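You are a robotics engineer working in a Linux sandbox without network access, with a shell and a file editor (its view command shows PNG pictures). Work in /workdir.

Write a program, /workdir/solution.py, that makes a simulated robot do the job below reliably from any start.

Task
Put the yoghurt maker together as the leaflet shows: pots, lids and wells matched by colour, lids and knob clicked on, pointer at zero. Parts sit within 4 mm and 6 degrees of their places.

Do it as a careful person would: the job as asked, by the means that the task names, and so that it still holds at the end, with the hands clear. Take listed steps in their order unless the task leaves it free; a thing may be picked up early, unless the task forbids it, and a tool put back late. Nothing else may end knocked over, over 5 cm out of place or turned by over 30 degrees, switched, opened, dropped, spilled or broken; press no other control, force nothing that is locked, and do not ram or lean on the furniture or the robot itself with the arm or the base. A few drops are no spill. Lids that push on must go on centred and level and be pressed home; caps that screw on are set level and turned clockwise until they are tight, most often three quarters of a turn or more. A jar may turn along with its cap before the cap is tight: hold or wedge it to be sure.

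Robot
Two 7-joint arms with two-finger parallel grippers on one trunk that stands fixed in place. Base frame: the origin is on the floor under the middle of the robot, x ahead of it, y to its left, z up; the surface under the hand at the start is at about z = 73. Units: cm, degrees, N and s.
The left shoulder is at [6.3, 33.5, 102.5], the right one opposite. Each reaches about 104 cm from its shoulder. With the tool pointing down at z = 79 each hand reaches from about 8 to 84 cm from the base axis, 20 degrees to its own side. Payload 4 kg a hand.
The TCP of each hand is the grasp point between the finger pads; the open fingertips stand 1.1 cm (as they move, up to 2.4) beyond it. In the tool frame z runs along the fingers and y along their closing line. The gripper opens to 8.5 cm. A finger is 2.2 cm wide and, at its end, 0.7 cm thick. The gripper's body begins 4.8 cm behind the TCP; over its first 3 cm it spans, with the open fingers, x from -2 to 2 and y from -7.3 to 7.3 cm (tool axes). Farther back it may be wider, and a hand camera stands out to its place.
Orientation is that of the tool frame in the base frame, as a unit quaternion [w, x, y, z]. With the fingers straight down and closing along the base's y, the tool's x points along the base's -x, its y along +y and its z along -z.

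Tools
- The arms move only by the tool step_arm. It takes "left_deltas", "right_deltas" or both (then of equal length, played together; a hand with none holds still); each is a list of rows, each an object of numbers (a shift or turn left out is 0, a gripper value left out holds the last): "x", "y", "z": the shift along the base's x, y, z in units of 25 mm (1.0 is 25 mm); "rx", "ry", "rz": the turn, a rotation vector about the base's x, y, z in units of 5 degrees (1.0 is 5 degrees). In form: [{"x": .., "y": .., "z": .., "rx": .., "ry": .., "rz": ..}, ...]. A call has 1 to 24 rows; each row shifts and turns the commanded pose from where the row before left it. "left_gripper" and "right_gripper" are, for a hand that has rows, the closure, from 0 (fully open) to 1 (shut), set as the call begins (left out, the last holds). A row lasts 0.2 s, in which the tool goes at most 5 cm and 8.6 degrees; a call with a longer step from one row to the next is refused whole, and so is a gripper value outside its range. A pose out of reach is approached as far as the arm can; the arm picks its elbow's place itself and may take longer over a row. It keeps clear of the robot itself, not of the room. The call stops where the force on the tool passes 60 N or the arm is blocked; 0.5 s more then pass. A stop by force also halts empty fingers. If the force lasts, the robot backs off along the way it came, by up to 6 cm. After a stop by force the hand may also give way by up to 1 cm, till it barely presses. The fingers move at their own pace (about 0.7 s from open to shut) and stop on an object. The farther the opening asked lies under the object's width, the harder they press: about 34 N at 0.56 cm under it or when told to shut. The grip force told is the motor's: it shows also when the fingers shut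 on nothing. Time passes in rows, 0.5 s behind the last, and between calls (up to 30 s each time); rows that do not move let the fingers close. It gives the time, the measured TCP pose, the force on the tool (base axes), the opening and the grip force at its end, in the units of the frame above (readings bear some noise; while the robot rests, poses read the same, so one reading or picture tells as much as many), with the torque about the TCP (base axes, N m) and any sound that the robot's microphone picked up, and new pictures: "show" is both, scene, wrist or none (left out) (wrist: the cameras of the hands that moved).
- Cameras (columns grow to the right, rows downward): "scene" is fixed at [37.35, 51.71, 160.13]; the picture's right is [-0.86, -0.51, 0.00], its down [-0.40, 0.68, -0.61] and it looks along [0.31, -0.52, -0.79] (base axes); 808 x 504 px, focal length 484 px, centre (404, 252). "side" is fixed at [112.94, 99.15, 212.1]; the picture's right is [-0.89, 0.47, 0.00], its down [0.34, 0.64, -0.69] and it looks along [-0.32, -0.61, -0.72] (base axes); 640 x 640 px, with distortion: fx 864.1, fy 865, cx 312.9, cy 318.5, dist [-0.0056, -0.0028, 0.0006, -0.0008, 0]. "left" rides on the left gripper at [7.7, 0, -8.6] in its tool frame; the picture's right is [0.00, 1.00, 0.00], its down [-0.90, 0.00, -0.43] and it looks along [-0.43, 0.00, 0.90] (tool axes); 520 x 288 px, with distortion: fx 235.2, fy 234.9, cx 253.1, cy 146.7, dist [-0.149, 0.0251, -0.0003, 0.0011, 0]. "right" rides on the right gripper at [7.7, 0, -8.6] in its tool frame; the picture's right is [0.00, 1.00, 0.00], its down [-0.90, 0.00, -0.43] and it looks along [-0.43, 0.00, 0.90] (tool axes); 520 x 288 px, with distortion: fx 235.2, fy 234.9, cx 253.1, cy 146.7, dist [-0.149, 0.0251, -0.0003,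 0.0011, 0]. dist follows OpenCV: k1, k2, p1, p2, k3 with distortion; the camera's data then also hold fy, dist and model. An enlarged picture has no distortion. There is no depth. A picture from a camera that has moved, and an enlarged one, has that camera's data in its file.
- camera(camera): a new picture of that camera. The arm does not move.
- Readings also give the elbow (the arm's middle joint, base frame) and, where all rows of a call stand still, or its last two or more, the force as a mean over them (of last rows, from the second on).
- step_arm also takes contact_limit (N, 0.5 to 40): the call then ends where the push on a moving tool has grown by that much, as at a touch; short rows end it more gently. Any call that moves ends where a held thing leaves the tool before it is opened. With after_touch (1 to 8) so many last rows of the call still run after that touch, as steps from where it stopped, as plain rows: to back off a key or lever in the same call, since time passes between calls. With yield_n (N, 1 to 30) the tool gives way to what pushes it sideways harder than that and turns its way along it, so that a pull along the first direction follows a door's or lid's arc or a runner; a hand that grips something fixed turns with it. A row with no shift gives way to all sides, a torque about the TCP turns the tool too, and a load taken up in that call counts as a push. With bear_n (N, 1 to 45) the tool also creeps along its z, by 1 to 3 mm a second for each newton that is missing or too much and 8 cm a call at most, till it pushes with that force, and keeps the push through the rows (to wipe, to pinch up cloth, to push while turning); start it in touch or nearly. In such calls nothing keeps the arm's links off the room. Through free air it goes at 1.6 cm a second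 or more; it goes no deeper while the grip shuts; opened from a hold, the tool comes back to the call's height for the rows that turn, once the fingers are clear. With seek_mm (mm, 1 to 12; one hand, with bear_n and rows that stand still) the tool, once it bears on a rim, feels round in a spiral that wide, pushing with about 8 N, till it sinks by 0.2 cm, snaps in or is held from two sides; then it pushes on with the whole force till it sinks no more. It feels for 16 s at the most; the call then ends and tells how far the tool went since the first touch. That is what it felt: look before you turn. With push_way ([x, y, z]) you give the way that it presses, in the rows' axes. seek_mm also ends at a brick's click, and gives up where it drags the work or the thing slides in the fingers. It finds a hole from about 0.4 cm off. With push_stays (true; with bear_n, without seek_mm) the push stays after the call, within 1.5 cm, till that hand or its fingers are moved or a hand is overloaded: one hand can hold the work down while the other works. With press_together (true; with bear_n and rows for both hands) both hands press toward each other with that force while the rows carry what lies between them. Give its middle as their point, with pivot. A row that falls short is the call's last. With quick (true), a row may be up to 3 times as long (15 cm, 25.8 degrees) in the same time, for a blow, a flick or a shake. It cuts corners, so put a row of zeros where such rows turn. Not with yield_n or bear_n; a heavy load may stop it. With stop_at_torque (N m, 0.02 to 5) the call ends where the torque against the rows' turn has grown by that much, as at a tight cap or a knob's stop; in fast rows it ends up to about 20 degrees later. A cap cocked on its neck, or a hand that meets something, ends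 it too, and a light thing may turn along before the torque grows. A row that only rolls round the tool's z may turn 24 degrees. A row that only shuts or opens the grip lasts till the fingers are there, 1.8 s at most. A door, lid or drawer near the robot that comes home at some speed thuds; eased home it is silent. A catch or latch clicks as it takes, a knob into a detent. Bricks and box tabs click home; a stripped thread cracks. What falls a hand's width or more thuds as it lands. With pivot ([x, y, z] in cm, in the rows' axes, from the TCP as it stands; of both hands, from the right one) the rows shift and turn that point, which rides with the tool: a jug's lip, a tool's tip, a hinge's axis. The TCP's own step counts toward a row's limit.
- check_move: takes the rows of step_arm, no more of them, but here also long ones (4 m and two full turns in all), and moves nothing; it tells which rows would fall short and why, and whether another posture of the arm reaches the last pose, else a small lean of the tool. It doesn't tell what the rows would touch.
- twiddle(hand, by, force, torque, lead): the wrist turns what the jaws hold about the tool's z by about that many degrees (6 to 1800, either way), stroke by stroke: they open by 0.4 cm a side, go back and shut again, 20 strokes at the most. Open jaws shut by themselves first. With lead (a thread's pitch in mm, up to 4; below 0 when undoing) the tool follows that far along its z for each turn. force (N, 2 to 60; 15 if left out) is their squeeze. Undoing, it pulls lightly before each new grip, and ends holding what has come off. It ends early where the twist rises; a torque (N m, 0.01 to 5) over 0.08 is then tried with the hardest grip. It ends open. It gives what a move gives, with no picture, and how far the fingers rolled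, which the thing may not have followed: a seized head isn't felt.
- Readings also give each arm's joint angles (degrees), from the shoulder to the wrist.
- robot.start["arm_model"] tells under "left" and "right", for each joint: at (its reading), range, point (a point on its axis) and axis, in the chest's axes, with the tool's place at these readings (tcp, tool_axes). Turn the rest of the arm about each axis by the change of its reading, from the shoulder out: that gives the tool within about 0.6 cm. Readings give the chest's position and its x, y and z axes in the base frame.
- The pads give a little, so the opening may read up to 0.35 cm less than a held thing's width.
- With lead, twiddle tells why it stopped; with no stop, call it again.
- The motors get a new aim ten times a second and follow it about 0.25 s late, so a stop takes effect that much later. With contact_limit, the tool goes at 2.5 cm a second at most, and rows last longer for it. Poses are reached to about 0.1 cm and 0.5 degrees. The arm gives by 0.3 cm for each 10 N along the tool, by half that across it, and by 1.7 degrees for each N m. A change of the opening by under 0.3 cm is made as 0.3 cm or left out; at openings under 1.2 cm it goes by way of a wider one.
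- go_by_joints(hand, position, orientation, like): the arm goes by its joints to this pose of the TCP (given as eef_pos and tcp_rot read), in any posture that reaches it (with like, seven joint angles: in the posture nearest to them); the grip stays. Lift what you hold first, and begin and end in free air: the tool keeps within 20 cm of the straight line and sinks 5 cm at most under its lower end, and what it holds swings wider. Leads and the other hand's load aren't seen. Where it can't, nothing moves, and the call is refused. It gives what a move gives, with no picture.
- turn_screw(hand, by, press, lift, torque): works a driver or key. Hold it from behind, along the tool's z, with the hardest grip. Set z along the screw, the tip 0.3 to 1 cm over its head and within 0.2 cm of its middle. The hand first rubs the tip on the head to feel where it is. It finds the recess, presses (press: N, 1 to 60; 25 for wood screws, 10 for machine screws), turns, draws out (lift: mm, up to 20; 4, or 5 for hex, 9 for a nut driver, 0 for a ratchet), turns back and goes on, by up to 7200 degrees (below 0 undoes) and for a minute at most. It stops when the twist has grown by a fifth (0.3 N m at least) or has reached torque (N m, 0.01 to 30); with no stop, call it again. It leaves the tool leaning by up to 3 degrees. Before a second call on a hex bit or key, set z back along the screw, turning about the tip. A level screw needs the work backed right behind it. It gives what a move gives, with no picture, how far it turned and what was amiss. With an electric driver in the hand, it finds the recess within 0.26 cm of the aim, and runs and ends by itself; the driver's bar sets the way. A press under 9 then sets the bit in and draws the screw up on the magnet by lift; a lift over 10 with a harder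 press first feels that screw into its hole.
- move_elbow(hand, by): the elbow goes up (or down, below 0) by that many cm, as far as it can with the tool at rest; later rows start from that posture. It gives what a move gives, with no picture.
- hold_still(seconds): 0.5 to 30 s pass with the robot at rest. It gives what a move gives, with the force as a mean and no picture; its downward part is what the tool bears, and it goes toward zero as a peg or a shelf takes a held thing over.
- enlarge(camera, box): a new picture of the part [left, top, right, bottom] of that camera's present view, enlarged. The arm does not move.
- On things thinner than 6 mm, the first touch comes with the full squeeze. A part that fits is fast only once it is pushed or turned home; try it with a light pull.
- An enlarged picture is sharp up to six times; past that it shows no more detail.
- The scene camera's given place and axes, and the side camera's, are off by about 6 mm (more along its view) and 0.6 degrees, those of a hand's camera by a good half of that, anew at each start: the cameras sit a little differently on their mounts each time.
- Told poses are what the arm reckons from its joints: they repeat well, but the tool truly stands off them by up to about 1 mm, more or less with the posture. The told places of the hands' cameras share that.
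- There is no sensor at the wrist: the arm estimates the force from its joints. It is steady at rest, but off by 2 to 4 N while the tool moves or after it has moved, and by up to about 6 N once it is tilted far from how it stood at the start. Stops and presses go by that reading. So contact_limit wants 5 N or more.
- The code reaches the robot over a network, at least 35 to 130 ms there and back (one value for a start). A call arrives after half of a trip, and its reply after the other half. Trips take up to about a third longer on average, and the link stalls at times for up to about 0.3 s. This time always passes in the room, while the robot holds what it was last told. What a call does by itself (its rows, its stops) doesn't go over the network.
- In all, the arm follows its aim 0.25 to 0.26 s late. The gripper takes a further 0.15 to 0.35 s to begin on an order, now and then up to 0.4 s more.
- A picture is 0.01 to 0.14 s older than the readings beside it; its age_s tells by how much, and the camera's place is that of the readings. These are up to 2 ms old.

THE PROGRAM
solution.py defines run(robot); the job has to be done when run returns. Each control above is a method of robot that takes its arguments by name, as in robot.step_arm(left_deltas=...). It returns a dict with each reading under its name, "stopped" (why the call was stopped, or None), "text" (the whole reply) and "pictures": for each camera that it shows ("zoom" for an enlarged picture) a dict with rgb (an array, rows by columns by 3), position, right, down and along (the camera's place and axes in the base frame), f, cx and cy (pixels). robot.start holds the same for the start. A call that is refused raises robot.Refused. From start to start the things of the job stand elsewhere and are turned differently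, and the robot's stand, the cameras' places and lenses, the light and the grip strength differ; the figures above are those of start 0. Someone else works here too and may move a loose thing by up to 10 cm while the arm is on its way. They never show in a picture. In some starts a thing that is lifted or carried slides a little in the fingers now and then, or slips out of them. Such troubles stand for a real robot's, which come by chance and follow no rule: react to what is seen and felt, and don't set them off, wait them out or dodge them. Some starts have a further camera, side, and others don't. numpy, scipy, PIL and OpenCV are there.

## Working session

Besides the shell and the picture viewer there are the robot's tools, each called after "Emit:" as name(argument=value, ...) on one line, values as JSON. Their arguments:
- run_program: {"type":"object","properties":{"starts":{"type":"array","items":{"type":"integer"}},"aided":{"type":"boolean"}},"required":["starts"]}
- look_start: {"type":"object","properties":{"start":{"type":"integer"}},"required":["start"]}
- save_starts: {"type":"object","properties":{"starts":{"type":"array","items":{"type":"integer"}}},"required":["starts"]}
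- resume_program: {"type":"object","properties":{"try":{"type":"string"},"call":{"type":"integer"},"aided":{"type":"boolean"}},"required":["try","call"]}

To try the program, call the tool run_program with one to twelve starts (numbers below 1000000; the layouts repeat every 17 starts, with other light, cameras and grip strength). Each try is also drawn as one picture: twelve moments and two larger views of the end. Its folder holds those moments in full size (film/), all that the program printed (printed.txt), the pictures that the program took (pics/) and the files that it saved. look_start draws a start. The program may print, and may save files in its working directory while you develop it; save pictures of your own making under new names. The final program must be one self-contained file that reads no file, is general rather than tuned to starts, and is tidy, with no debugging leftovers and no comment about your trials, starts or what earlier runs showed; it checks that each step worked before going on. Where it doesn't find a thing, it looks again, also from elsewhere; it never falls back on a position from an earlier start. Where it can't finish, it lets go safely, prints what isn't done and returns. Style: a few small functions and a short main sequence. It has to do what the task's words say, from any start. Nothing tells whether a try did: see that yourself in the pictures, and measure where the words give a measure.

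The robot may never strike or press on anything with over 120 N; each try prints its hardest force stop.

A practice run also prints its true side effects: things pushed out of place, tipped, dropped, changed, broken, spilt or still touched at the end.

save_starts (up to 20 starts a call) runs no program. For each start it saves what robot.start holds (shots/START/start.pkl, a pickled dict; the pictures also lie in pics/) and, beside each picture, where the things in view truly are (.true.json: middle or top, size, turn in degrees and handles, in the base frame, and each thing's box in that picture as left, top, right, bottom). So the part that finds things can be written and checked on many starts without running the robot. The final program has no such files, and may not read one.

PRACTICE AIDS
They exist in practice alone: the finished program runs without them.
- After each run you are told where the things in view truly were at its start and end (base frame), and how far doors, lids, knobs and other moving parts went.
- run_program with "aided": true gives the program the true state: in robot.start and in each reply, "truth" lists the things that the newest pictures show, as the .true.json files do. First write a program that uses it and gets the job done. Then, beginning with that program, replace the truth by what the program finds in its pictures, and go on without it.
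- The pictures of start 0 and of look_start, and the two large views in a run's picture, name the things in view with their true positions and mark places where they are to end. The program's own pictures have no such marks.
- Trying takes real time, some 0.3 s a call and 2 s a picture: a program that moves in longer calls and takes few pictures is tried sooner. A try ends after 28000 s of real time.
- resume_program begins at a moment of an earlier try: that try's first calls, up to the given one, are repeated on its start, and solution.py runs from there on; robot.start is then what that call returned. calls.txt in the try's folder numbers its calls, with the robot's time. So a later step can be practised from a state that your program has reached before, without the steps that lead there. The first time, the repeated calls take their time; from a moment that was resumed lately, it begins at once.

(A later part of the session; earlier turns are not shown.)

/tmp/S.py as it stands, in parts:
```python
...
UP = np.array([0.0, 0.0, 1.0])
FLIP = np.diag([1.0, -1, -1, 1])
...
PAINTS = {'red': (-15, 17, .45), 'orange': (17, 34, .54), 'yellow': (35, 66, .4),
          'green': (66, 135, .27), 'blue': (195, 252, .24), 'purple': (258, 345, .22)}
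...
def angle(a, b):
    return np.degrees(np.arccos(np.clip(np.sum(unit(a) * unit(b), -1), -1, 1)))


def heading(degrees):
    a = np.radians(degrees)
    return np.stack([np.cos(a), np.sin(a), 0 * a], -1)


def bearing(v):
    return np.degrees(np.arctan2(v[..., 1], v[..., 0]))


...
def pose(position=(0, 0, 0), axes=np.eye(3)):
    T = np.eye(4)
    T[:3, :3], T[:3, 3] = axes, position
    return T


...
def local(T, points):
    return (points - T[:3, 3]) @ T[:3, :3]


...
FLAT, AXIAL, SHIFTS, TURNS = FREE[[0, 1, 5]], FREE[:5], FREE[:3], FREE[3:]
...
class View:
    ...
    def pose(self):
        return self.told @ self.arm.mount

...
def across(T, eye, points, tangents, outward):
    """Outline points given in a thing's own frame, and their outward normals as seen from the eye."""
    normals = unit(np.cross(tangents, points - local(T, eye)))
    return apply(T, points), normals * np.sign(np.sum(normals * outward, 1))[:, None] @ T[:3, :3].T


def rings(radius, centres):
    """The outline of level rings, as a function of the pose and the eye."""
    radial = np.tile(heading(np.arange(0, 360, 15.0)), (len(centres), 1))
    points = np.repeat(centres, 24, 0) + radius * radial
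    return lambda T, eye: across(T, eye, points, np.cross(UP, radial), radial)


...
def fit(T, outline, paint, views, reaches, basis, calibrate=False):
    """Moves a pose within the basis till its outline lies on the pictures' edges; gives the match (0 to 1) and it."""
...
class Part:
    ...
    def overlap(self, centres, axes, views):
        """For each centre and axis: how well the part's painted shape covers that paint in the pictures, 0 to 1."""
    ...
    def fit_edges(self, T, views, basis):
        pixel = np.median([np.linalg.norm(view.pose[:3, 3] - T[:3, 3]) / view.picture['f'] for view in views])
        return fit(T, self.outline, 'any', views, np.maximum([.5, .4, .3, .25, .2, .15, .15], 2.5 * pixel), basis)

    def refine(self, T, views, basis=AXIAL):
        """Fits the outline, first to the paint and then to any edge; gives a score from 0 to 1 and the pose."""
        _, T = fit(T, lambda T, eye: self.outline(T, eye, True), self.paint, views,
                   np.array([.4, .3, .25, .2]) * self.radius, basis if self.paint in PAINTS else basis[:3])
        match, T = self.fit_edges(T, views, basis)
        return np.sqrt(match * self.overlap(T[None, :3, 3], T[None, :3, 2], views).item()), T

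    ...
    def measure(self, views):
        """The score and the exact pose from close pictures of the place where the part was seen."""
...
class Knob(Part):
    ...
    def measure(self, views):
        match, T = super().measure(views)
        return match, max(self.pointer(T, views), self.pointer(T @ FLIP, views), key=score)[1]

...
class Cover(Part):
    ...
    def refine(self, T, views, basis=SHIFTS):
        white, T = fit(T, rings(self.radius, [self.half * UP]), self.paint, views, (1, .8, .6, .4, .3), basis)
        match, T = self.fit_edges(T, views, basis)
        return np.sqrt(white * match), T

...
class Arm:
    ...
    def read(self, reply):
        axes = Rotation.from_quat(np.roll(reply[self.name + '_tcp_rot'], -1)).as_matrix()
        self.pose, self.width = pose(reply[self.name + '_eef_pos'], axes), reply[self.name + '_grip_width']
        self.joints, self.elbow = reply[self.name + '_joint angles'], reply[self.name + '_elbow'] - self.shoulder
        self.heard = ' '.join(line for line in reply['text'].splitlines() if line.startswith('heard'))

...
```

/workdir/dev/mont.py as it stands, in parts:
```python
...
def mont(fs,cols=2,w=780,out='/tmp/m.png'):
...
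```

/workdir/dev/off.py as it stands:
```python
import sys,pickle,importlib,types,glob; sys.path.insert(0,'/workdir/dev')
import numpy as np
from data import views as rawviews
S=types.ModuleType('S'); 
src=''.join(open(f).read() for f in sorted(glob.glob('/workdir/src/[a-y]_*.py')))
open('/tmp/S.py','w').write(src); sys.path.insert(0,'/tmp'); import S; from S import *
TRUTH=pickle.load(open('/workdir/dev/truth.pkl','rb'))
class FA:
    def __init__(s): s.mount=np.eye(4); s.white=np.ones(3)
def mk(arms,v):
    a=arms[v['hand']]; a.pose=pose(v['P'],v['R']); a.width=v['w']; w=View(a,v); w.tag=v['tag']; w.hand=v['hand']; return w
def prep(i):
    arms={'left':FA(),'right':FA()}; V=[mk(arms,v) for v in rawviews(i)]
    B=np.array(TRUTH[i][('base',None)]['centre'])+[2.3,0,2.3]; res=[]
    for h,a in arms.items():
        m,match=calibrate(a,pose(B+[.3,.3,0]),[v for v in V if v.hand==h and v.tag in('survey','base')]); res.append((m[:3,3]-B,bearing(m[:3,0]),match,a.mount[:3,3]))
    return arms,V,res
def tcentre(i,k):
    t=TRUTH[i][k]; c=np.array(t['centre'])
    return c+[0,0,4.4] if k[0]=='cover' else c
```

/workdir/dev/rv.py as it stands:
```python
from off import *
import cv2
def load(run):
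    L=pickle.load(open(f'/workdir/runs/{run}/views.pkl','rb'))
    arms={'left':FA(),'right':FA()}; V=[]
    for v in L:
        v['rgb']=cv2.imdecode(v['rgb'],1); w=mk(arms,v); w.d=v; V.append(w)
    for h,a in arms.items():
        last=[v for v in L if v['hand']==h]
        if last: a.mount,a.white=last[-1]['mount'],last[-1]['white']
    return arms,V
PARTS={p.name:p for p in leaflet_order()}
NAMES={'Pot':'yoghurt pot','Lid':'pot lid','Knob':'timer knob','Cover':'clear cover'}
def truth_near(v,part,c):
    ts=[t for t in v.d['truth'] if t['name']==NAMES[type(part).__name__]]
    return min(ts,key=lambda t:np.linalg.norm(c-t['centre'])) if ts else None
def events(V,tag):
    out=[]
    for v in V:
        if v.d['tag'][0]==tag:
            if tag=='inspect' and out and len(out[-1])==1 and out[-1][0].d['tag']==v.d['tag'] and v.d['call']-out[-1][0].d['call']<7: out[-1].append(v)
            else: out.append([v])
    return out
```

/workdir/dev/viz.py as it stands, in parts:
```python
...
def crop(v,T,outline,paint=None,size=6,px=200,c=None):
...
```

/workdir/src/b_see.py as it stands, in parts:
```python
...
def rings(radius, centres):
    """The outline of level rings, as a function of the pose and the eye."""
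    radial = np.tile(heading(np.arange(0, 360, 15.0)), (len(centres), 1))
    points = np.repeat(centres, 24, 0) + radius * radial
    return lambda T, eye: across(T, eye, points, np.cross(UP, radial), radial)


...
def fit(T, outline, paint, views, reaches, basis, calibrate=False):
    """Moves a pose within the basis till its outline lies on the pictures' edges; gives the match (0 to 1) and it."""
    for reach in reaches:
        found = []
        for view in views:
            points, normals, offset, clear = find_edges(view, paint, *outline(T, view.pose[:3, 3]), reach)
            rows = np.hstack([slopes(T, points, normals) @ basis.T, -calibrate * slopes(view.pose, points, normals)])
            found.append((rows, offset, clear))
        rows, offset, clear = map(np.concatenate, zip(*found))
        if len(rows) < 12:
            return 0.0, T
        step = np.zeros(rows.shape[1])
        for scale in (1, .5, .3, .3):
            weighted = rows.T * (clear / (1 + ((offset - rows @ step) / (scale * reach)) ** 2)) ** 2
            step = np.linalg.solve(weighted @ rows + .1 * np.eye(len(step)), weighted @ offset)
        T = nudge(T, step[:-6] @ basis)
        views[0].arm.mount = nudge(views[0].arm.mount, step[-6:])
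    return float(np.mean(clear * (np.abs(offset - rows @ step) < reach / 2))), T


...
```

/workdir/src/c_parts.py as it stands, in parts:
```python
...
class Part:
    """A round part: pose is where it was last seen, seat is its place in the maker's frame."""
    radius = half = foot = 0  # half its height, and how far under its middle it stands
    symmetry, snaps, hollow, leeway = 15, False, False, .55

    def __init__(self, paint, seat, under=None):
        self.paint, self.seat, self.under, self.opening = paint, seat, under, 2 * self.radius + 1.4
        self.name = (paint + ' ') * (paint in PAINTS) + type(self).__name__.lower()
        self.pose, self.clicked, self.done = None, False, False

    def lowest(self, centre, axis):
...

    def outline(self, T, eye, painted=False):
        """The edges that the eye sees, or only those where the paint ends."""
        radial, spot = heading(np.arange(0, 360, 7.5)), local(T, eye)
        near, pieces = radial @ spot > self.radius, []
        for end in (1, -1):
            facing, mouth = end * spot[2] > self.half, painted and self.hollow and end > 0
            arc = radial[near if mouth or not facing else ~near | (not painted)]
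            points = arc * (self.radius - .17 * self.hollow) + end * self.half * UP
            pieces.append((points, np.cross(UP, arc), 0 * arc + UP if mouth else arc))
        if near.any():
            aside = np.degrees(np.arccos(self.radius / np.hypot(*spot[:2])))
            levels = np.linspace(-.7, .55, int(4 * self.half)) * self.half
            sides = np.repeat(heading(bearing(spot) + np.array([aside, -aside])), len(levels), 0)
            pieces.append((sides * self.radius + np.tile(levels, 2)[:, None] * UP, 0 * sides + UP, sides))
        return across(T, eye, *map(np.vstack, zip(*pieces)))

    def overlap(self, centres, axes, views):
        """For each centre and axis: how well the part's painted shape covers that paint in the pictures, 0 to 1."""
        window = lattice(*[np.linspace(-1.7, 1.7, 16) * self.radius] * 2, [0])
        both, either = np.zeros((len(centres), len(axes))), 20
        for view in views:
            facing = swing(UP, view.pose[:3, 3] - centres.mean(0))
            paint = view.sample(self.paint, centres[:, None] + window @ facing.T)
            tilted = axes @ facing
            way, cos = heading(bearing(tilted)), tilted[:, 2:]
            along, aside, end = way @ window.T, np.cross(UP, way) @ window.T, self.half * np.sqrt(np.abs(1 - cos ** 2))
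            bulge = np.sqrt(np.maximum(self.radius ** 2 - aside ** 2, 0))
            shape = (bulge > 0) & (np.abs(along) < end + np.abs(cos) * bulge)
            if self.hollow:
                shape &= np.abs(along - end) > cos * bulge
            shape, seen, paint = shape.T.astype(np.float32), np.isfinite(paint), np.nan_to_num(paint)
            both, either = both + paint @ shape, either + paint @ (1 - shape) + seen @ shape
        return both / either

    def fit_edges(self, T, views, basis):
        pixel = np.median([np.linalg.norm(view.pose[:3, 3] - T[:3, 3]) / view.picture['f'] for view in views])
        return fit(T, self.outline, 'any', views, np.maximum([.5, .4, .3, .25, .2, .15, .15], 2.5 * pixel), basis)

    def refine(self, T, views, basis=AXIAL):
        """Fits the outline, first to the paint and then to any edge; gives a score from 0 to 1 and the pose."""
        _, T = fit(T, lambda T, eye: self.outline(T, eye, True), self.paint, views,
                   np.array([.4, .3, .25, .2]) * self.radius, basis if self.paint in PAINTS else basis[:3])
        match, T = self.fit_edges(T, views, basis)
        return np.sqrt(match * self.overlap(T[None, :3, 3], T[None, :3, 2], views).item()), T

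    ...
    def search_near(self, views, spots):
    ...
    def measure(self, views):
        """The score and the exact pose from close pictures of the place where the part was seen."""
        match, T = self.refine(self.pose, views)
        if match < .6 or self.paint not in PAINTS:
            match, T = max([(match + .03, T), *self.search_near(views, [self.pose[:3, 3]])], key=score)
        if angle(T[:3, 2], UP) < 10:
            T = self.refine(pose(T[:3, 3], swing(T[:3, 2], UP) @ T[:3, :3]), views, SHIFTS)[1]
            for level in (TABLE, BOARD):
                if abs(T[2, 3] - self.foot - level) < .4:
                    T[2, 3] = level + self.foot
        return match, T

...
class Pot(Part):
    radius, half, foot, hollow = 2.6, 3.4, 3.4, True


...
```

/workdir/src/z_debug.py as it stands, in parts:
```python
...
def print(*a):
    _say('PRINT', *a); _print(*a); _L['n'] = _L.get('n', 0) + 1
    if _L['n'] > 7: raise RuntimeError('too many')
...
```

```bash
cd /workdir/dev; grep -n "purple pot\|green pot" ../runs/015_start25/log.txt | grep -v survey | cut -c1-190; cat > t1.py <<'E'
from rv import *; from viz import *
arms,V=load('015_start25'); ims=[]
for ev in events(V,'inspect')+events(V,'pick'):
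    n=ev[0].d['tag'][1]
    if n in('purple pot','green pot'):
        p=PARTS[n]; T=ev[0].d['poses'][n]
        if abs(T[2,2])<.5:
            for v in ev: ims.append(crop(v,T,p.outline,size=5.5,px=300)); print(v.d['call'],v.d['tag'],np.round(T[:3,2],2))
mont(ims[:15],5,300)
E
OMP_NUM_THREADS=1 python t1.py
```

```text
3:[ 50   104] inspect green pot at [78.7, -19.0, 75.7] err [-0.28, -0.09, -0.02] tilt 90.5/90 seat  best 0.67 cpu 0.2
4:[ 50   104] plan green pot right ASIDE lean [9.0, -1.0] yaw -8 cpu 0.2
5:[ 59   119] pick green pot at [78.8, -18.9, 75.7] err [-0.3, 0.04, 0.08] tilt 90.5/91 w 5.13 best 0.57 cpu 0.1
6:[ 62   125] check_grip green pot prior at [42.4, -47.7, 89.0] err [-0.27, -0.1, 0.14] tilt 89.9/91 | new at [42.4, -47.7, 88.8] err [-0.31, -0.12, -0.13] tilt 93.1/91 | d [-0.09, 0.0, 0.26
8:[ 68   137] set_aside green pot [-19.83, -45.0, -4.89] clicked False best 0.00 cpu 0.3
9:[ 73   144] inspect green pot at [42.5, -47.4, 75.7] err [-0.24, 0.01, -0.04] tilt 91.8/90 seat  best 0.64 cpu 0.3
10:[ 73   144] plan green pot right ASIDE lean [-36.0, -21.0] yaw 30 cpu 0.7
11:[ 81   159] pick green pot at [42.4, -47.4, 75.7] err [-0.26, -0.14, 0.06] tilt 91.8/91 w 5.13 best 0.25 cpu 0.1
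12:[ 84   166] check_grip green pot prior at [76.3, -17.4, 89.8] err [-0.06, -0.12, -0.27] tilt 0.3/1 | new at [76.3, -17.4, 89.8] err [-0.06, -0.12, -0.27] tilt 0.3/1 | d [-0.0, -0.0, 0.0] 
14:[ 88   176] set_aside green pot [14.32, -15.0, -4.19] clicked False best 0.00 cpu 0.4
15:[ 94   184] inspect green pot at [76.4, -17.4, 76.4] err [-0.24, -0.05, 0.0] tilt 0.0/0 seat  best 0.53 cpu 0.5
16:[ 94   184] plan green pot right direct lean [10.0, 3.0] yaw 15 cpu 0.3
17:[102   198] pick green pot at [76.4, -17.5, 76.4] err [-0.24, -0.09, 0.0] tilt 0.0/0 w 5.28 best 0.31 cpu 0.1
18:[104   200] check_grip green pot prior at [62.2, -2.6, 89.9] err [-0.28, -0.19, 0.01] tilt 0.3/0 | new at [62.2, -2.6, 89.9] err [-0.28, -0.19, 0.01] tilt 0.3/0 | d [0.0, -0.0, 0.0] 0.0 b
21:[109   210] seat green pot [-0.05, -0.06, 0.02] clicked False best 0.00 cpu 0.2
22:[114   215] inspect green pot at [62.1, -2.6, 80.4] err [-0.32, -0.18, -0.14] tilt 0.0/0 seat [-0.15, -0.03, -0.14] best 0.43 cpu 0.6
75:[285   486] inspect purple pot RAISED Setback('the right arm fell short') best 0.00
76:[285   486] PRINT purple pot: the right arm fell short; looking again
78:[318   541] inspect purple pot at [78.3, -37.2, 75.5] err [-0.24, -0.06, -0.24] tilt 90.7/90 seat  best 0.62 cpu 0.3
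79:[318   541] plan purple pot right ASIDE lean [51.0, -3.0] yaw -3 cpu 0.5
80:[326   557] pick purple pot at [78.3, -37.2, 75.5] err [-0.2, -0.1, -0.14] tilt 90.7/91 w 5.24 best 0.65 cpu 0.1
81:[329   562] check_grip purple pot prior at [46.4, -17.6, 90.0] err [-0.08, 0.04, 0.16] tilt 0.4/177 | new at [46.4, -17.6, 90.0] err [-0.08, 0.04, 0.16] tilt 0.4/177 | d [-0.0, -0.0, -0.0
82:[332   569] set_aside purple pot RAISED Setback('the right arm fell short') best 0.00
83:[332   569] PRINT purple pot: the right arm fell short; looking again
84:[335   572] set_aside purple pot RAISED Setback('the right arm fell short') best 0.00
85:[339   575] set_aside purple pot RAISED Setback('the right arm fell short') best 0.00
86:[342   578] set_aside purple pot RAISED Setback('the right arm fell short') best 0.00
89:[379   641] inspect purple pot at [45.6, -17.5, 77.9] err [-0.18, 0.02, 0.04] tilt 179.2/180 seat  best 0.57 cpu 0.7
90:[379   641] plan purple pot left ASIDE lean [29.0, 7.0] yaw -164 cpu 0.7
91:[387   657] pick purple pot at [45.6, -17.5, 77.9] err [-0.18, -0.01, 0.04] tilt 179.2/180 w 5.24 best 0.62 cpu 0.1
92:[390   665] check_grip purple pot prior at [44.3, -25.5, 89.1] err [0.0, 0.08, 0.19] tilt 90.0/90 | new at [44.3, -25.5, 89.1] err [0.0, 0.08, 0.19] tilt 90.0/90 | d [0.0, 0.0, 0.0] 0.0 b
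94:[394   675] set_aside purple pot [-10.1, -22.99, -3.21] clicked False best 0.00 cpu 0.4
95:[400   683] inspect purple pot at [44.5, -25.6, 77.1] err [-0.15, 0.03, -0.09] tilt 89.4/90 seat  best 0.67 cpu 0.4
96:[400   683] plan purple pot right ASIDE lean [0.0, 39.0] yaw -90 cpu 1.8
100:[404   695] pick purple pot RAISED Setback('the right arm fell short') best 0.00
101:[404   695] PRINT purple pot: the right arm fell short; looking again
107:[438   751] inspect purple pot RAISED Setback('the right arm fell short') best 0.00
108:[438   751] PRINT purple pot: the right arm fell short; looking again
114:[472   805] inspect purple pot RAISED Setback('the right arm fell short') best 0.00
115:[472   805] PRINT purple pot: the right arm fell short; looking again
118:[506   857] inspect purple pot at [44.5, -25.6, 77.1] err [-0.14, 0.01, -0.07] tilt 89.0/90 seat  best 0.69 cpu 0.3
119:[506   857] plan purple pot right ASIDE lean [0.0, 49.0] yaw -90 cpu 1.7
123:[510   869] pick purple pot RAISED Setback('the right arm fell short') best 0.00
124:[510   869] PRINT purple pot: the right arm fell short; looking again
127:[544   924] inspect purple pot at [44.5, -25.6, 77.1] err [-0.14, 0.01, -0.13] tilt 89.8/90 seat  best 0.65 cpu 0.3
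128:[544   924] plan purple pot right ASIDE lean [-0.0, 40.0] yaw -90 cpu 1.7
132:[548   937] pick purple pot RAISED Setback('the right arm fell short') best 0.00
133:[548   937] PRINT purple pot: the right arm fell short; looking again
136:[583   993] inspect purple pot at [44.5, -25.6, 77.1] err [-0.14, 0.01, -0.13] tilt 89.5/90 seat  best 0.68 cpu 0.3
137:[583   993] plan purple pot right ASIDE lean [-0.0, 50.0] yaw 90 cpu 1.4
141:[587  1004] pick purple pot RAISED Setback('the right arm fell short') best 0.00
142:[587  1004] PRINT purple pot: the right arm fell short; looking again
48 ('inspect', 'green pot') [ 0.99 -0.17  0.  ]
50 ('inspect', 'green pot') [ 0.99 -0.17  0.  ]
71 ('inspect', 'green pot') [0.87 0.5  0.  ]
73 ('inspect', 'green pot') [0.87 0.5  0.  ]
316 ('inspect', 'purple pot') [-1.    0.07 -0.01]
318 ('inspect', 'purple pot') [-1.    0.07 -0.01]
397 ('inspect', 'purple pot') [ 0. -1.  0.]
400 ('inspect', 'purple pot') [ 0. -1.  0.]
504 ('inspect', 'purple pot') [-0.   -1.    0.02]
506 ('inspect', 'purple pot') [-0.   -1.    0.02]
542 ('inspect', 'purple pot') [ 0.01 -1.    0.02]
544 ('inspect', 'purple pot') [ 0.01 -1.    0.02]
581 ('inspect', 'purple pot') [ 0.02 -1.    0.03]
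583 ('inspect', 'purple pot') [ 0.02 -1.    0.03]
54 ('pick', 'green pot') [ 0.99 -0.14 -0.01]
77 ('pick', 'green pot') [ 0.86  0.5  -0.03]
322 ('pick', 'purple pot') [-1.    0.06 -0.01]
```

View /tmp/m.png

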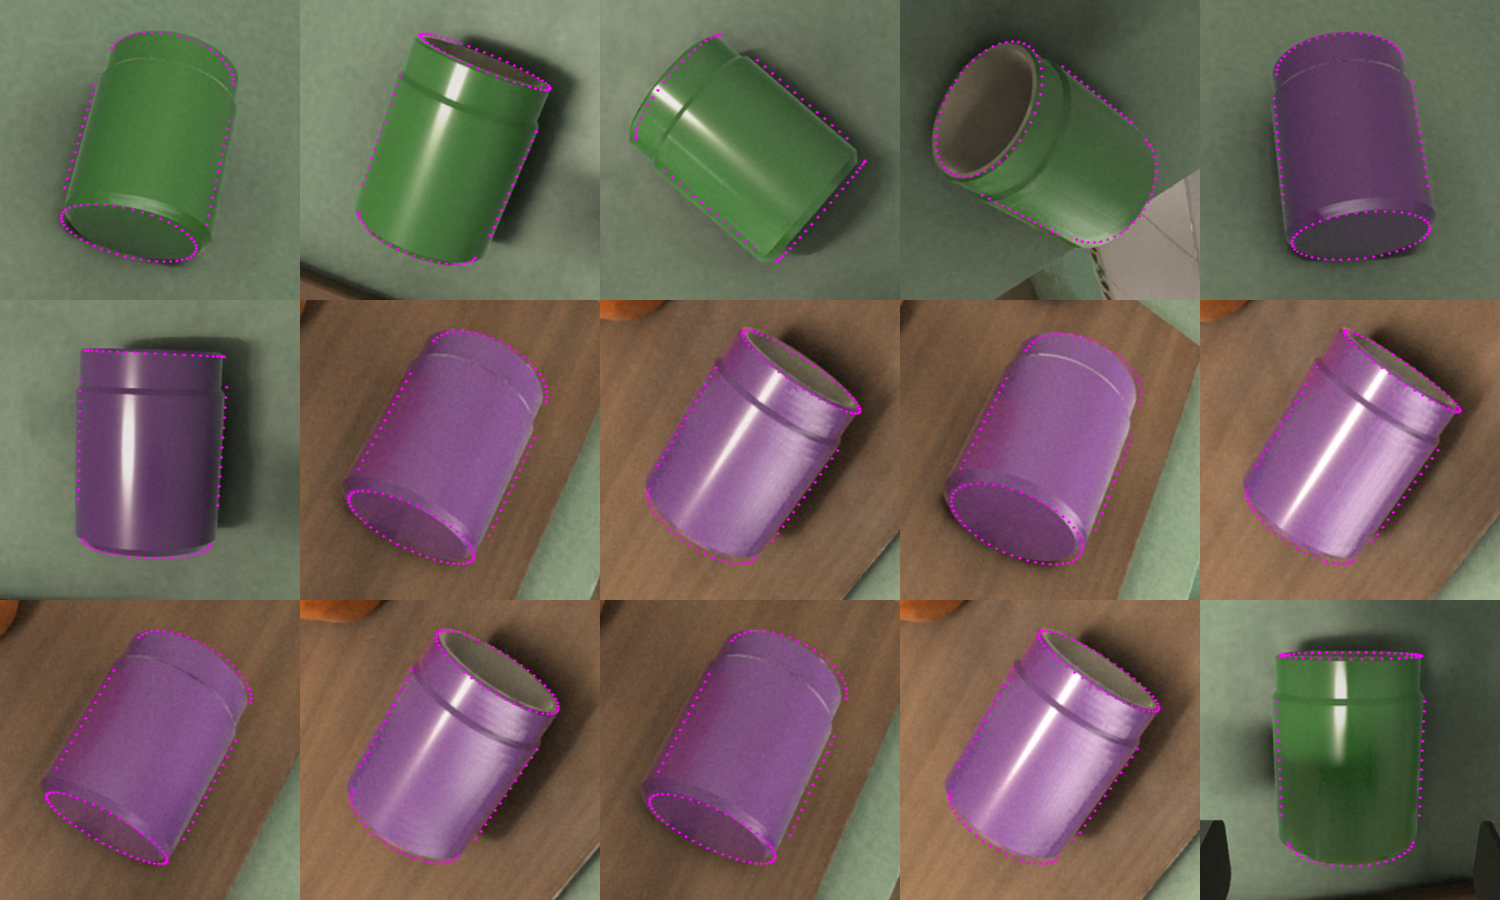

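```bash
cd /workdir/dev; cat > t1.py <<'E'
from rv import *; from viz import *
ims=[]
for run in ['015_start17','015_start21','015_start25','015_start27','015_start30','014_start3']:
    arms,V=load(run)
    for ev in events(V,'inspect'):
        n=ev[0].d['tag'][1]
        if 'pot' in n and len(ev)==2:
            p=PARTS[n]; p.pose=ev[0].d['poses'][n]
            m,T=p.measure(ev); e,_=p.fit_edges(T,ev,AXIAL); o=p.overlap(T[None,:3,3],T[None,:3,2],ev).item()
            if m<.46:
                print(run,ev[0].d['call'],n,np.round(T[:3,3],1),round(float(angle(T[:3,2],UP))),round(m,2),'edge',round(e,2),'ov',round(o,2))
                if m<.42:
                  for v in ev: ims+= [crop(v,T,p.outline,size=5.5,px=190), crop(v,T,p.outline,p.paint,size=5.5,px=190)]
mont(ims[:40],8,190)
E
OMP_NUM_THREADS=1 python t1.py
```

```text
015_start17 144 green pot [ 72.3 -17.3  80.4] 0 0.43 edge 0.66 ov 0.23
015_start17 527 orange pot [64.4 -9.4 80.3] 0 0.44 edge 0.63 ov 0.27
015_start25 165 red pot [62.2 13.6 80.4] 0 0.46 edge 0.65 ov 0.35
015_start27 287 orange pot [64.  10.7 80.3] 13 0.29 edge 0.46 ov 0.14
015_start27 472 orange pot [79.4 33.7 76.4] 54 0.45 edge 0.29 ov 0.7
```

View /tmp/m.png

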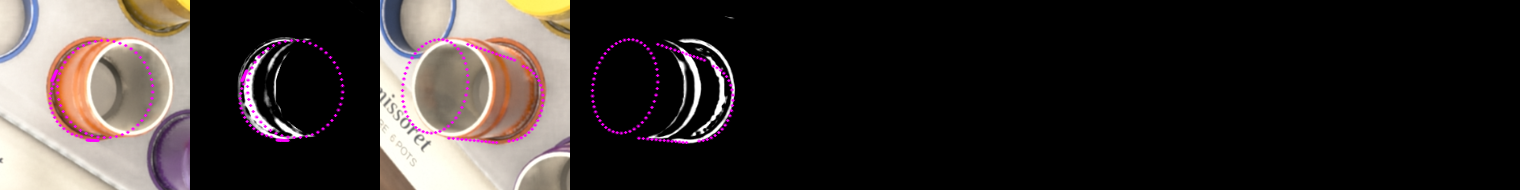

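```bash
cd /workdir; python - <<'E'
import re
s=open('src/c_parts.py').read()
old=s[s.index("    def outline(self, T, eye, painted=False):"):s.index("    def overlap(")]
new='''    def outline(self, T, eye, painted=False):
        """The edges that the eye sees, or only those where the paint ends."""
        radial, spot = heading(np.arange(0, 360, 7.5)), local(T, eye)
        near, pieces = radial @ spot > self.radius, []
        for end in (1, -1):
            facing, mouth = end * spot[2] > self.half, painted and self.hollow and end > 0
            arc = radial[near if mouth or not facing else ~near | (not painted)]
            points = arc * (self.radius - self.bevel) + end * self.half * UP
            pieces.append((points, np.cross(UP, arc), 0 * arc + UP if mouth else arc))
        if self.hollow and not painted:
            arc = radial[near]
            pieces.append((arc * (self.radius - self.bevel / 2) + self.shoulder * UP, np.cross(UP, arc), arc))
        if near.any():
            aside = np.degrees(np.arccos(self.radius / np.hypot(*spot[:2])))
            levels = np.tile(np.linspace(-.85, .85, int(5 * self.half)) * self.half, 2)[:, None]
            sides = np.repeat(heading(bearing(spot) + np.array([aside, -aside])), len(levels) // 2, 0)
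            radii = self.radius - self.bevel * (levels > self.shoulder)
            pieces.append((sides * radii + levels * UP, 0 * sides + UP, sides))
        return across(T, eye, *map(np.vstack, zip(*pieces)))

'''
s=s.replace(old,new)
s=s.replace("radius = half = foot = 0  # half its height, and how far under its middle it stands","radius = half = foot = bevel = shoulder = 0  # half its height, and how far under its middle it stands")
s=s.replace("radius, half, foot, hollow = 2.6, 3.4, 3.4, True","radius, half, foot, bevel, shoulder, hollow = 2.63, 3.4, 3.4, .23, 2.05, True")
open('src/c_parts.py','w').write(s)
E
cd dev; cat > t2.py <<'E'
from rv import *; from viz import *
import pickle
RUNS=['015_start17','015_start21','015_start25','015_start27','015_start30','014_start3']
D={r:load(r) for r in RUNS}
def go(show=False):
  ims=[]; out=[]
  for run,(arms,V) in D.items():
    for ev in events(V,'inspect'):
        n=ev[0].d['tag'][1]
        if 'pot' in n and len(ev)==2:
            p=PARTS[n]; T0=ev[0].d['poses'][n]
            e,T=p.fit_edges(T0,ev,AXIAL); e,T=p.fit_edges(T,ev,AXIAL); ef,Tf=p.fit_edges(T@FLIP,ev,AXIAL)
            t=truth_near(ev[0],p,T[:3,3]); err=T[:3,3]-t['centre']
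            out.append((e,ef,*err,angle(T[:3,2],UP)-t['tilt']))
            if show and (e<.6 or ef>e-.1): print(run,ev[0].d['call'],n,np.round(err,2),round(float(angle(T[:3,2],UP))),t['tilt'],round(e,2),round(ef,2))
            if len(ims)<24 and (len(out)%5==0): ims+=[crop(v,T,p.outline,size=4.6,px=260) for v in ev]
  if show: mont(ims,6,260)
  out=np.array(out); ok=np.abs(out[:,5])<8
  return np.round(np.median(out[ok],0),3), np.round(out[ok].std(0),2), ok.sum(), len(ok)
print(go(True))
for r,b,sh in [(2.6,.2,2.05),(2.66,.23,2.05),(2.63,.18,2.05),(2.63,.28,2.05),(2.63,.23,1.9),(2.63,.23,2.2)]:
    Pot.radius,Pot.bevel,Pot.shoulder=r,b,sh; print(r,b,sh,go())
E
OMP_NUM_THREADS=1 python t2.py
```

```text
015_start17 48 green pot [-0.01  0.24 -0.27] 2 0 0.54 0.52
015_start17 85 green pot [-0.08  0.16 -0.24] 2 0 0.46 0.47
015_start17 123 green pot [ 0.02  0.24 -0.23] 2 0 0.54 0.5
015_start17 144 green pot [-0.12  0.02 -0.04] 3 0 0.7 0.67
015_start17 149 yellow pot [ 0.01  0.22 -0.05] 89 90 0.64 0.55
015_start17 168 yellow pot [0.02 0.16 0.02] 90 90 0.63 0.59
015_start17 189 yellow pot [-0.06  0.19 -0.1 ] 3 0 0.58 0.51
015_start17 210 yellow pot [-0.06  0.11 -0.12] 2 0 0.59 0.54
015_start17 214 red pot [ 0.    0.05 -0.07] 2 0 0.61 0.55
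015_start17 236 red pot [-0.04 -0.31  0.69] 5 0 0.6 0.6
015_start17 348 purple pot [-0.04  0.1  -0.35] 2 0 0.48 0.44
015_start17 385 purple pot [-0.05  0.08 -0.29] 2 0 0.5 0.44
015_start17 422 purple pot [-0.07  0.15 -0.25] 2 0 0.46 0.44
015_start17 459 purple pot [-0.08  0.17 -0.29] 2 0 0.45 0.46
015_start17 480 purple pot [-0.06  0.17 -0.16] 17 17 0.64 0.57
015_start17 501 purple pot [-0.08 -0.04 -0.05] 3 0 0.69 0.65
015_start17 506 orange pot [-0.03  0.11  0.1 ] 2 0 0.59 0.59
015_start17 527 orange pot [-0.07  0.28 -0.28] 2 0 0.67 0.65
015_start17 531 blue pot [-0.05  0.15  0.01] 1 0 0.57 0.54
015_start17 572 blue pot [-0.1   0.3   0.06] 2 0 0.59 0.49
015_start17 593 blue pot [-0.27  0.03 -0.29] 3 0 0.64 0.66
015_start21 48 green pot [ 0.11 -0.17  0.07] 0 0 0.53 0.47
015_start21 71 green pot [ 0.11  0.22 -0.42] 11 27 0.22 0.32
015_start21 91 green pot [ 0.37 -0.15 -0.02] 6 0 0.64 0.58
015_start21 95 yellow pot [ 0.08 -0.16  0.13] 3 0 0.61 0.59
015_start21 116 yellow pot [ 0.16 -0.25  0.13] 3 0 0.59 0.55
015_start21 120 red pot [ 0.08 -0.12  0.06] 0 0 0.57 0.51
015_start21 157 red pot [ 0.1  -0.14  0.06] 2 0 0.51 0.49
015_start21 194 red pot [ 0.12 -0.17  0.09] 1 0 0.54 0.51
015_start21 220 red pot [ 0.12  0.3  -0.68] 13 18 0.41 0.55
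015_start21 243 red pot [ 0.08 -0.18 -0.08] 0 0 0.78 0.79
015_start21 351 purple pot [ 0.1  -0.11  0.09] 0 0 0.58 0.52
015_start21 374 purple pot [ 0.19 -0.2   0.03] 1 0 0.67 0.69
015_start21 378 orange pot [ 0.07 -0.08  0.11] 2 0 0.57 0.59
015_start21 398 orange pot [ 0.18 -0.22 -0.04] 1 0 0.63 0.64
015_start21 402 blue pot [ 0.12 -0.12  0.12] 1 0 0.59 0.52
015_start21 423 blue pot [0.05 0.   0.16] 4 0 0.57 0.58
015_start25 48 green pot [-0.28 -0.07  0.01] 90 90 0.48 0.44
015_start25 71 green pot [-0.24  0.03 -0.03] 92 90 0.58 0.52
015_start25 91 green pot [-0.22 -0.23 -0.03] 2 0 0.51 0.51
015_start25 116 yellow pot [-0.19 -0.03  0.13] 3 0 0.6 0.59
015_start25 137 yellow pot [-0.33 -0.02 -0.11] 4 0 0.58 0.57
015_start25 141 red pot [-0.23  0.02  0.07] 0 0 0.58 0.5
015_start25 165 red pot [-0.51 -0.27  0.08] 8 0 0.59 0.55
015_start25 316 purple pot [-0.24 -0.03 -0.21] 91 90 0.42 0.49
015_start25 377 purple pot [-0.2   0.07  0.1 ] 179 180 0.39 0.41
015_start25 397 purple pot [-0.13  0.02 -0.05] 89 90 0.55 0.46
015_start25 504 purple pot [-0.11  0.01 -0.03] 89 90 0.61 0.51
015_start25 542 purple pot [-0.13  0.02 -0.08] 89 90 0.55 0.44
015_start25 581 purple pot [-0.12  0.01 -0.07] 89 90 0.54 0.43
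015_start27 48 green pot [ 0.07  0.06 -0.06] 0 0 0.61 0.53
015_start27 67 green pot [ 0.05  0.03 -0.18] 1 0 0.67 0.71
015_start27 72 yellow pot [-0.01  0.05  0.14] 3 0 0.61 0.55
015_start27 94 yellow pot [ 0.06 -0.09  0.01] 15 14 0.66 0.64
015_start27 115 yellow pot [-0.07  0.   -0.17] 3 0 0.6 0.61
015_start27 119 red pot [ 0.04 -0.18 -0.07] 2 0 0.53 0.51
015_start27 140 red pot [-0.08 -0.    0.03] 3 0 0.72 0.76
015_start27 244 purple pot [ 0.08 -0.13 -0.09] 2 0 0.58 0.5
015_start27 264 purple pot [-0.03  0.12 -0.19] 2 0 0.56 0.58
015_start27 268 orange pot [ 0.03 -0.08  0.17] 3 0 0.6 0.58
015_start27 287 orange pot [-0.01  0.03 -0.27] 2 0 0.65 0.66
015_start27 318 orange pot [ 6.73 13.63 -3.53] 40 0 0.29 0.25
015_start27 350 orange pot [ 7.01 13.82 -3.66] 48 0 0.29 0.24
015_start27 390 orange pot [ 5.26 14.74 -2.89] 25 0 0.32 0.31
015_start27 432 orange pot [ 6.89 14.23 -3.6 ] 43 0 0.3 0.27
015_start27 472 orange pot [ 4.5  14.95 -3.06] 34 0 0.24 0.22
015_start27 513 orange pot [ 5.09 13.85 -3.27] 24 0 0.3 0.3
015_start27 545 orange pot [ 5.58 14.2  -3.03] 29 0 0.29 0.31
015_start30 47 green pot [ 0.11  0.15 -0.24] 22 20 0.58 0.51
015_start30 84 green pot [ 0.11  0.16 -0.19] 23 20 0.58 0.52
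015_start30 121 green pot [ 0.1   0.12 -0.21] 23 20 0.61 0.54
015_start30 158 green pot [ 0.08  0.11 -0.21] 23 20 0.58 0.53
015_start30 195 green pot [ 0.1   0.13 -0.18] 23 20 0.57 0.54
015_start30 233 green pot [ 0.17  0.12 -0.18] 22 20 0.6 0.53
015_start30 270 green pot [ 0.12  0.11 -0.22] 22 20 0.59 0.56
015_start30 308 green pot [ 0.1   0.14 -0.26] 22 20 0.57 0.51
014_start3 49 green pot [-0.09 -0.01  0.01] 0 0 0.55 0.49
014_start3 69 green pot [ 0.13  0.21 -0.05] 7 0 0.62 0.59
014_start3 73 yellow pot [-0.06  0.09  0.11] 2 0 0.67 0.6
014_start3 93 yellow pot [-0.09  0.03 -0.16] 4 0 0.6 0.63
014_start3 101 red pot [-0.07  0.03  0.05] 0 0 0.61 0.51
014_start3 124 red pot [0.17 0.15 0.17] 4 0 0.61 0.7
014_start3 218 purple pot [ 0.01 -0.04  0.08] 2 0 0.58 0.51
014_start3 238 purple pot [ 0.05  0.09 -0.09] 6 0 0.61 0.63
014_start3 242 orange pot [-0.05 -0.07  0.06] 1 0 0.59 0.58
014_start3 262 orange pot [-0.21 -0.06 -0.14] 2 0 0.6 0.62
014_start3 269 blue pot [-0.09 -0.    0.05] 0 0 0.6 0.55
014_start3 290 blue pot [0.1  0.03 0.06] 3 0 0.65 0.64
(array([ 0.591,  0.545, -0.013,  0.027, -0.048,  1.957]), array([0.07, 0.08, 0.13, 0.14, 0.17, 1.71]), np.int64(80), 89)
2.6 0.2 2.05 (array([ 0.576,  0.531, -0.024,  0.017, -0.043,  1.976]), array([0.06, 0.08, 0.13, 0.14, 0.16, 1.48]), np.int64(80), 89)
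2.66 0.23 2.05 (array([ 0.587,  0.553, -0.011,  0.018, -0.07 ,  1.455]), array([0.07, 0.07, 0.13, 0.13, 0.16, 1.77]), np.int64(80), 89)
2.63 0.18 2.05 (array([ 0.573,  0.534, -0.015,  0.028, -0.097,  1.412]), array([0.06, 0.07, 0.14, 0.14, 0.16, 1.89]), np.int64(80), 89)
2.63 0.28 2.05 (array([ 6.030e-01,  5.520e-01, -9.000e-03,  3.000e-03, -1.000e-03,
        1.988e+00]), array([0.08, 0.08, 0.15, 0.15, 0.18, 2.1 ]), np.int64(82), 89)
2.63 0.23 1.9 (array([ 0.593,  0.539, -0.014,  0.02 , -0.049,  1.705]), array([0.07, 0.08, 0.13, 0.14, 0.19, 1.57]), np.int64(80), 89)
2.63 0.23 2.2 (array([ 0.599,  0.546, -0.019,  0.024, -0.043,  1.932]), array([0.07, 0.08, 0.12, 0.13, 0.14, 1.58]), np.int64(80), 89)
```

View /tmp/m.png

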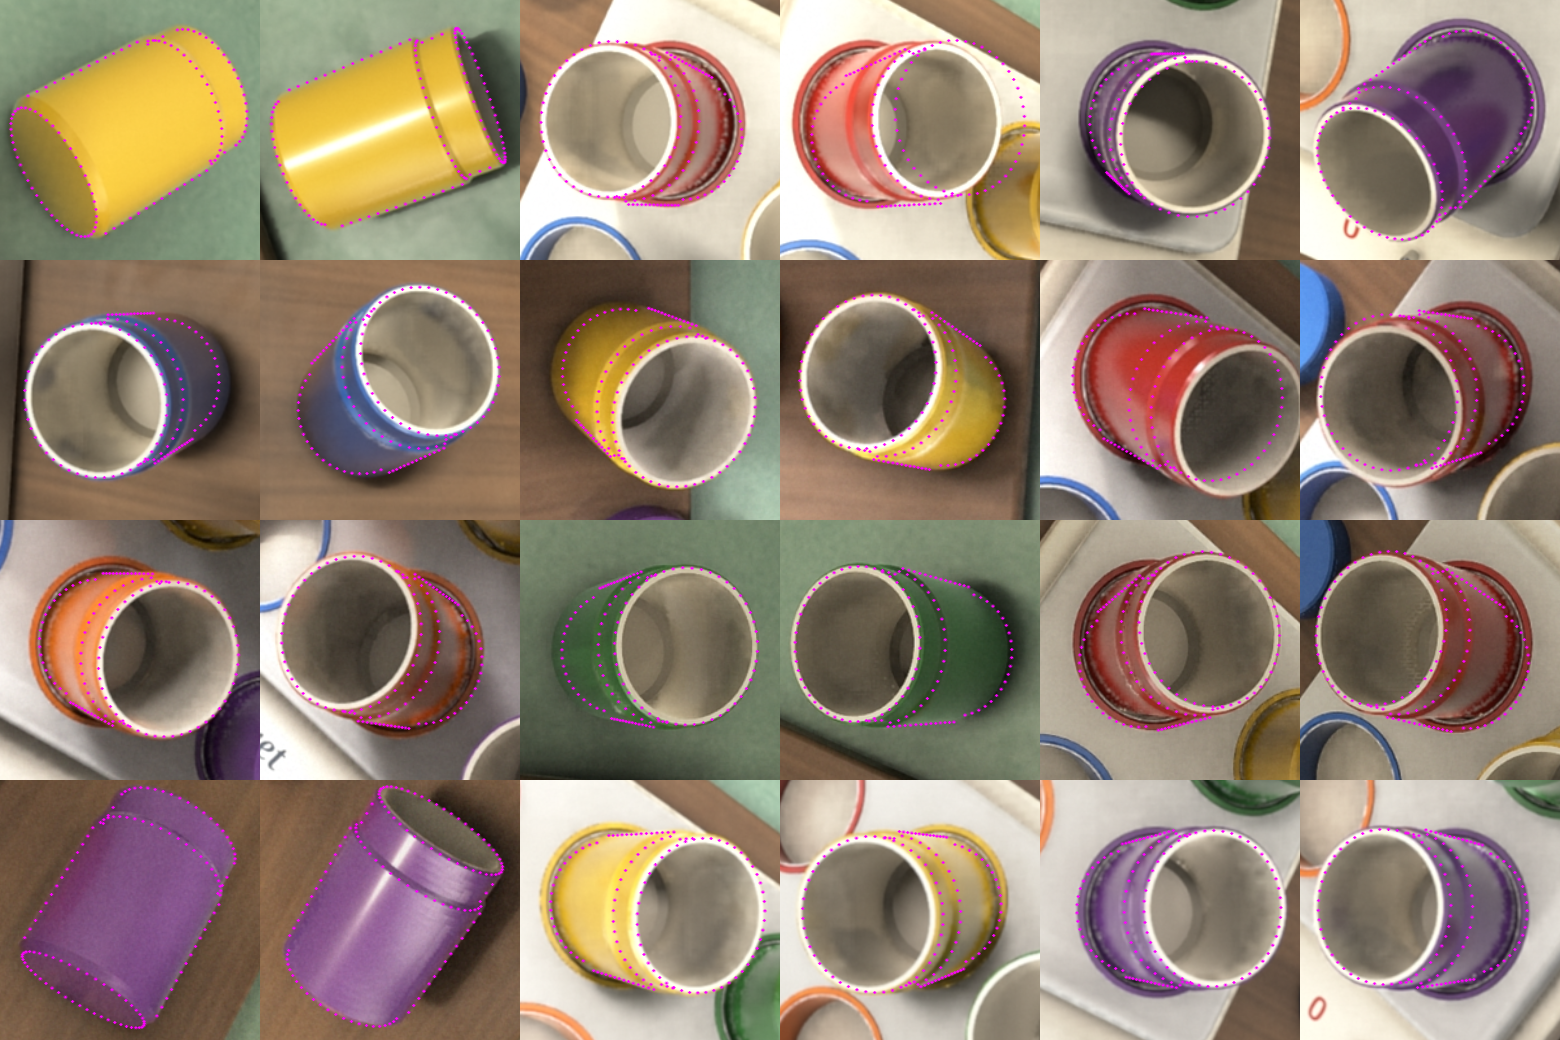

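```bash
cd /workdir/dev; cat > t2.py <<'E'
from rv import *; from viz import *
RUNS=['015_start17','015_start21','015_start25','015_start27','015_start30','014_start3']
D={r:load(r) for r in RUNS}
def go(r,show=False):
  out=[]; rim=rings(-r,[3.4*UP]); ims=[]
  for run,(arms,V) in D.items():
    rows=[]
    for ev in events(V,'inspect'):
        n=ev[0].d['tag'][1]
        if 'pot' in n and len(ev)==2:
            p=PARTS[n]; p.pose=ev[0].d['poses'][n]
            if p.pose[2,2]<.8: continue
            _,T=p.refine(p.pose,ev)
            e,T=fit(T,rim,'white',ev,(1,.7,.5,.3,.2,.15,.15),AXIAL)
            t=truth_near(ev[0],p,T[:3,3]); err=T[:3,3]-t['centre']
            if np.linalg.norm(err)>3: print('   false',round(e,2),end='') if show else 0; continue
            top=T[:3,3]+3.4*T[:3,2]-t['centre']-3.4*UP
            if t['tilt']==0: rows.append((e,*top,angle(T[:3,2],UP)))
            if show and (e<.7 or abs(angle(T[:3,2],UP)-t['tilt'])>2.5 or t['tilt']>0): print(run,ev[0].d['call'],n,np.round(err,2),round(float(angle(T[:3,2],UP))),t['tilt'],round(e,2))
    if rows and show: print(run,np.round(np.median(rows,0),2),np.round(np.std(rows,0),2))
    out+=rows
  out=np.array(out)
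  return np.round(np.median(out,0),3), np.round(out.std(0),2), len(out)
for r in (2.1,2.15,2.2,2.25): print(r,go(r))
go(2.17,True)
E
OMP_NUM_THREADS=1 python t2.py
```

```text
2.1 (array([0.619, 0.009, 0.027, 0.224, 5.993]), array([0.03, 0.11, 0.17, 0.09, 0.87]), 60)
2.15 (array([ 7.080e-01, -1.200e-02,  3.000e-03,  1.410e-01,  3.535e+00]), array([0.06, 0.09, 0.14, 0.06, 0.74]), 60)
2.2 (array([ 0.966, -0.031,  0.006,  0.05 ,  0.605]), array([0.04, 0.1 , 0.13, 0.05, 0.46]), 60)
2.25 (array([ 0.917, -0.028, -0.002,  0.005,  1.378]), array([0.07, 0.11, 0.13, 0.05, 0.69]), 60)
015_start17 48 green pot [0.09 0.25 0.07] 3 0 0.85
015_start17 85 green pot [0.04 0.22 0.12] 3 0 0.77
015_start17 123 green pot [0.07 0.18 0.1 ] 3 0 0.85
015_start17 385 purple pot [0.08 0.14 0.06] 3 0 0.77
015_start17 480 purple pot [-0.09  0.2   0.08] 15 17 0.75
015_start17 501 purple pot [-0.18  0.15  0.13] 3 0 0.82
015_start17 527 orange pot [-0.1   0.12  0.14] 3 0 0.81
015_start17 531 blue pot [-0.2   0.08  0.05] 4 0 0.75
015_start17 572 blue pot [0.06 0.34 0.05] 4 0 0.73
015_start17 [ 0.81 -0.05  0.21  0.07  2.32] [0.04 0.03 0.04 0.05 0.66]
015_start21 71 green pot [ 0.09 -0.17  0.07] 26 27 0.68
015_start21 95 yellow pot [0.01 0.   0.13] 3 0 0.72
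015_start21 116 yellow pot [ 0.14 -0.25  0.1 ] 2 0 0.69
015_start21 120 red pot [ 0.15 -0.19  0.12] 3 0 0.8
015_start21 157 red pot [ 0.18 -0.17  0.1 ] 3 0 0.78
015_start21 220 red pot [ 0.03 -0.06 -0.01] 18 18 0.62
015_start21 374 purple pot [0.06 0.11 0.07] 3 0 0.69
015_start21 398 orange pot [0.16 0.09 0.01] 3 0 0.69
015_start21 423 blue pot [ 0.25  0.06 -0.07] 4 0 0.72
015_start21 [ 0.75  0.11 -0.1   0.11  2.42] [0.04 0.04 0.05 0.07 0.53]
015_start25 112 green pot [-0.16  0.02  0.19] 3 0 0.82
015_start25 116 yellow pot [-0.38  0.04  0.17] 3 0 0.82
015_start25 141 red pot [-0.38 -0.    0.14] 3 0 0.78
015_start25 [ 0.81 -0.21 -0.14  0.15  2.7 ] [0.01 0.03 0.08 0.02 0.51]
015_start27 48 green pot [0.22 0.02 0.03] 4 0 0.72
015_start27 67 green pot [0.16 0.17 0.02] 3 0 0.79
015_start27 72 yellow pot [-0.06 -0.13  0.12] 3 0 0.86
015_start27 94 yellow pot [-0.03 -0.13  0.15] 12 14 0.83
015_start27 140 red pot [0.1  0.12 0.06] 3 0 0.73
   false 0.08   false 0.1   false 0.11   false 0.13   false 0.12   false 0.19015_start27 [ 0.83  0.01 -0.02  0.09  2.3 ] [0.06 0.03 0.05 0.05 0.89]
015_start30 47 green pot [ 0.22  0.11 -0.02] 18 20 0.88
015_start30 84 green pot [0.19 0.13 0.01] 18 20 0.91
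015_start30 121 green pot [ 0.17  0.08 -0.01] 18 20 0.88
015_start30 158 green pot [0.2  0.09 0.02] 18 20 0.91
015_start30 195 green pot [0.17 0.1  0.02] 18 20 0.89
015_start30 233 green pot [0.18 0.11 0.02] 19 20 0.96
015_start30 270 green pot [0.17 0.13 0.01] 18 20 0.8
015_start30 308 green pot [ 0.21  0.09 -0.02] 18 20 0.89
014_start3 49 green pot [-0.19 -0.07  0.09] 3 0 0.71
014_start3 69 green pot [-0.12 -0.19  0.12] 4 0 0.68
014_start3 93 yellow pot [-0.2   0.02  0.04] 3 0 0.71
014_start3 124 red pot [-0.11  0.12  0.04] 3 0 0.69
014_start3 218 purple pot [-0.18  0.03  0.16] 3 0 0.81
014_start3 238 purple pot [-0.2  -0.15  0.12] 3 0 0.76
014_start3 242 orange pot [-0.17 -0.14  0.11] 4 0 0.75
014_start3 262 orange pot [-0.13  0.16  0.02] 3 0 0.69
014_start3 269 blue pot [-0.18 -0.05  0.13] 3 0 0.76
014_start3 290 blue pot [-0.12  0.14  0.07] 3 0 0.78
014_start3 [ 0.74 -0.03  0.02  0.11  3.15] [0.04 0.04 0.03 0.04 0.47]
```

```bash
cd /workdir; python - <<'E'
s=open('src/c_parts.py').read()
s=s.replace('''        pixel = np.median([np.linalg.norm(view.pose[:3, 3] - T[:3, 3]) / view.picture['f'] for view in views])
        return fit(T, self.outline, 'any', views, np.maximum([.5, .4, .3, .25, .2, .15, .15], 2.5 * pixel), basis)
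''','''        return fit(T, self.outline, 'any', views, (.5, .4, .3, .25, .2, .15, .15), basis)
''')
s=s.replace("return np.sqrt(match * self.overlap(T[None, :3, 3], T[None, :3, 2], views).item()), T","return match * np.sqrt(self.overlap(T[None, :3, 3], T[None, :3, 2], views).item()), T")
s=s.replace('''2.63, 3.4, 3.4, .23, 2.05, True
''','''2.63, 3.4, 3.4, .23, 2.15, True

    def fit_edges(self, T, views, basis):
        """Where the mouth is in sight, the inner edge of its white rim is the surest guide."""
        facing = [view for view in views if angle(local(T, view.pose[:3, 3]) - self.half * UP, UP) < 60]
        if 2 * len(facing) <= len(views):
            return super().fit_edges(T, views, basis)
        return fit(T, rings(-2.21, [self.half * UP]), 'white', facing, (1, .7, .5, .3, .2, .15, .15), basis)
''')
s=s.replace('''        match, T = self.refine(self.pose, views)
        if match < .6 or self.paint not in PAINTS:
            match, T = max([(match + .03, T), *self.search_near(views, [self.pose[:3, 3]])], key=score)
''','''        match, T = self.refine(self.pose, views)
        match, T = max([(match + .03, T), *self.search_near(views, [self.pose[:3, 3]])], key=score)
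        if self.hollow:
            match, T = max((match, T), self.refine(T @ FLIP, views), key=score)
''')
open('src/c_parts.py','w').write(s)
s=open('src/b_see.py').read()
s=s.replace('''    for reach in reaches:
        found = []
''','''    pixel = np.median([np.linalg.norm(view.pose[:3, 3] - T[:3, 3]) / view.picture['f'] for view in views])
    for reach in np.maximum(reaches, 2.5 * pixel):
        found = []
''')
s=s.replace('''"""The outline of level rings, as a function of the pose and the eye."""''','''"""The outline of level rings, as a function of the pose and the eye; a radius below 0 makes it face inward."""''')
open('src/b_see.py','w').write(s)
E
cd dev; ls; sed -n 1,60p survtest.py 2>/dev/null; cat data.py
```

```text
build.sh
collect.py
data.py
exp_lib.py
geo.py
lg.py
mont.py
mv.py
off.py
per.py
pix.pkl
pix.py
plantest.py
rv.py
src_v1
t1.py
t2.py
truth.pkl
viz.py
import pickle,glob,numpy as np
COL='red yellow green blue orange purple'.split()
def views(i):
    return pickle.load(open(glob.glob(f'/workdir/runs/0[01][089]_start{i}/log.pkl')[0],'rb'))
def truth(V):
    seqs={}
    T={}
    for v in V:
        for kind,name in (('pot','yoghurt pot'),('lid','pot lid')):
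            l=[t for t in v['truth'] if t['name']==name]
            if len(l)==6: T.update({(kind,c):t for c,t in zip(COL,l)})
        for t in v['truth']:
            for k,n in (('knob','timer knob'),('cover','clear cover'),('base','yoghurt maker base')):
                if t['name']==n: T[(k,None)]=t
    return T
```

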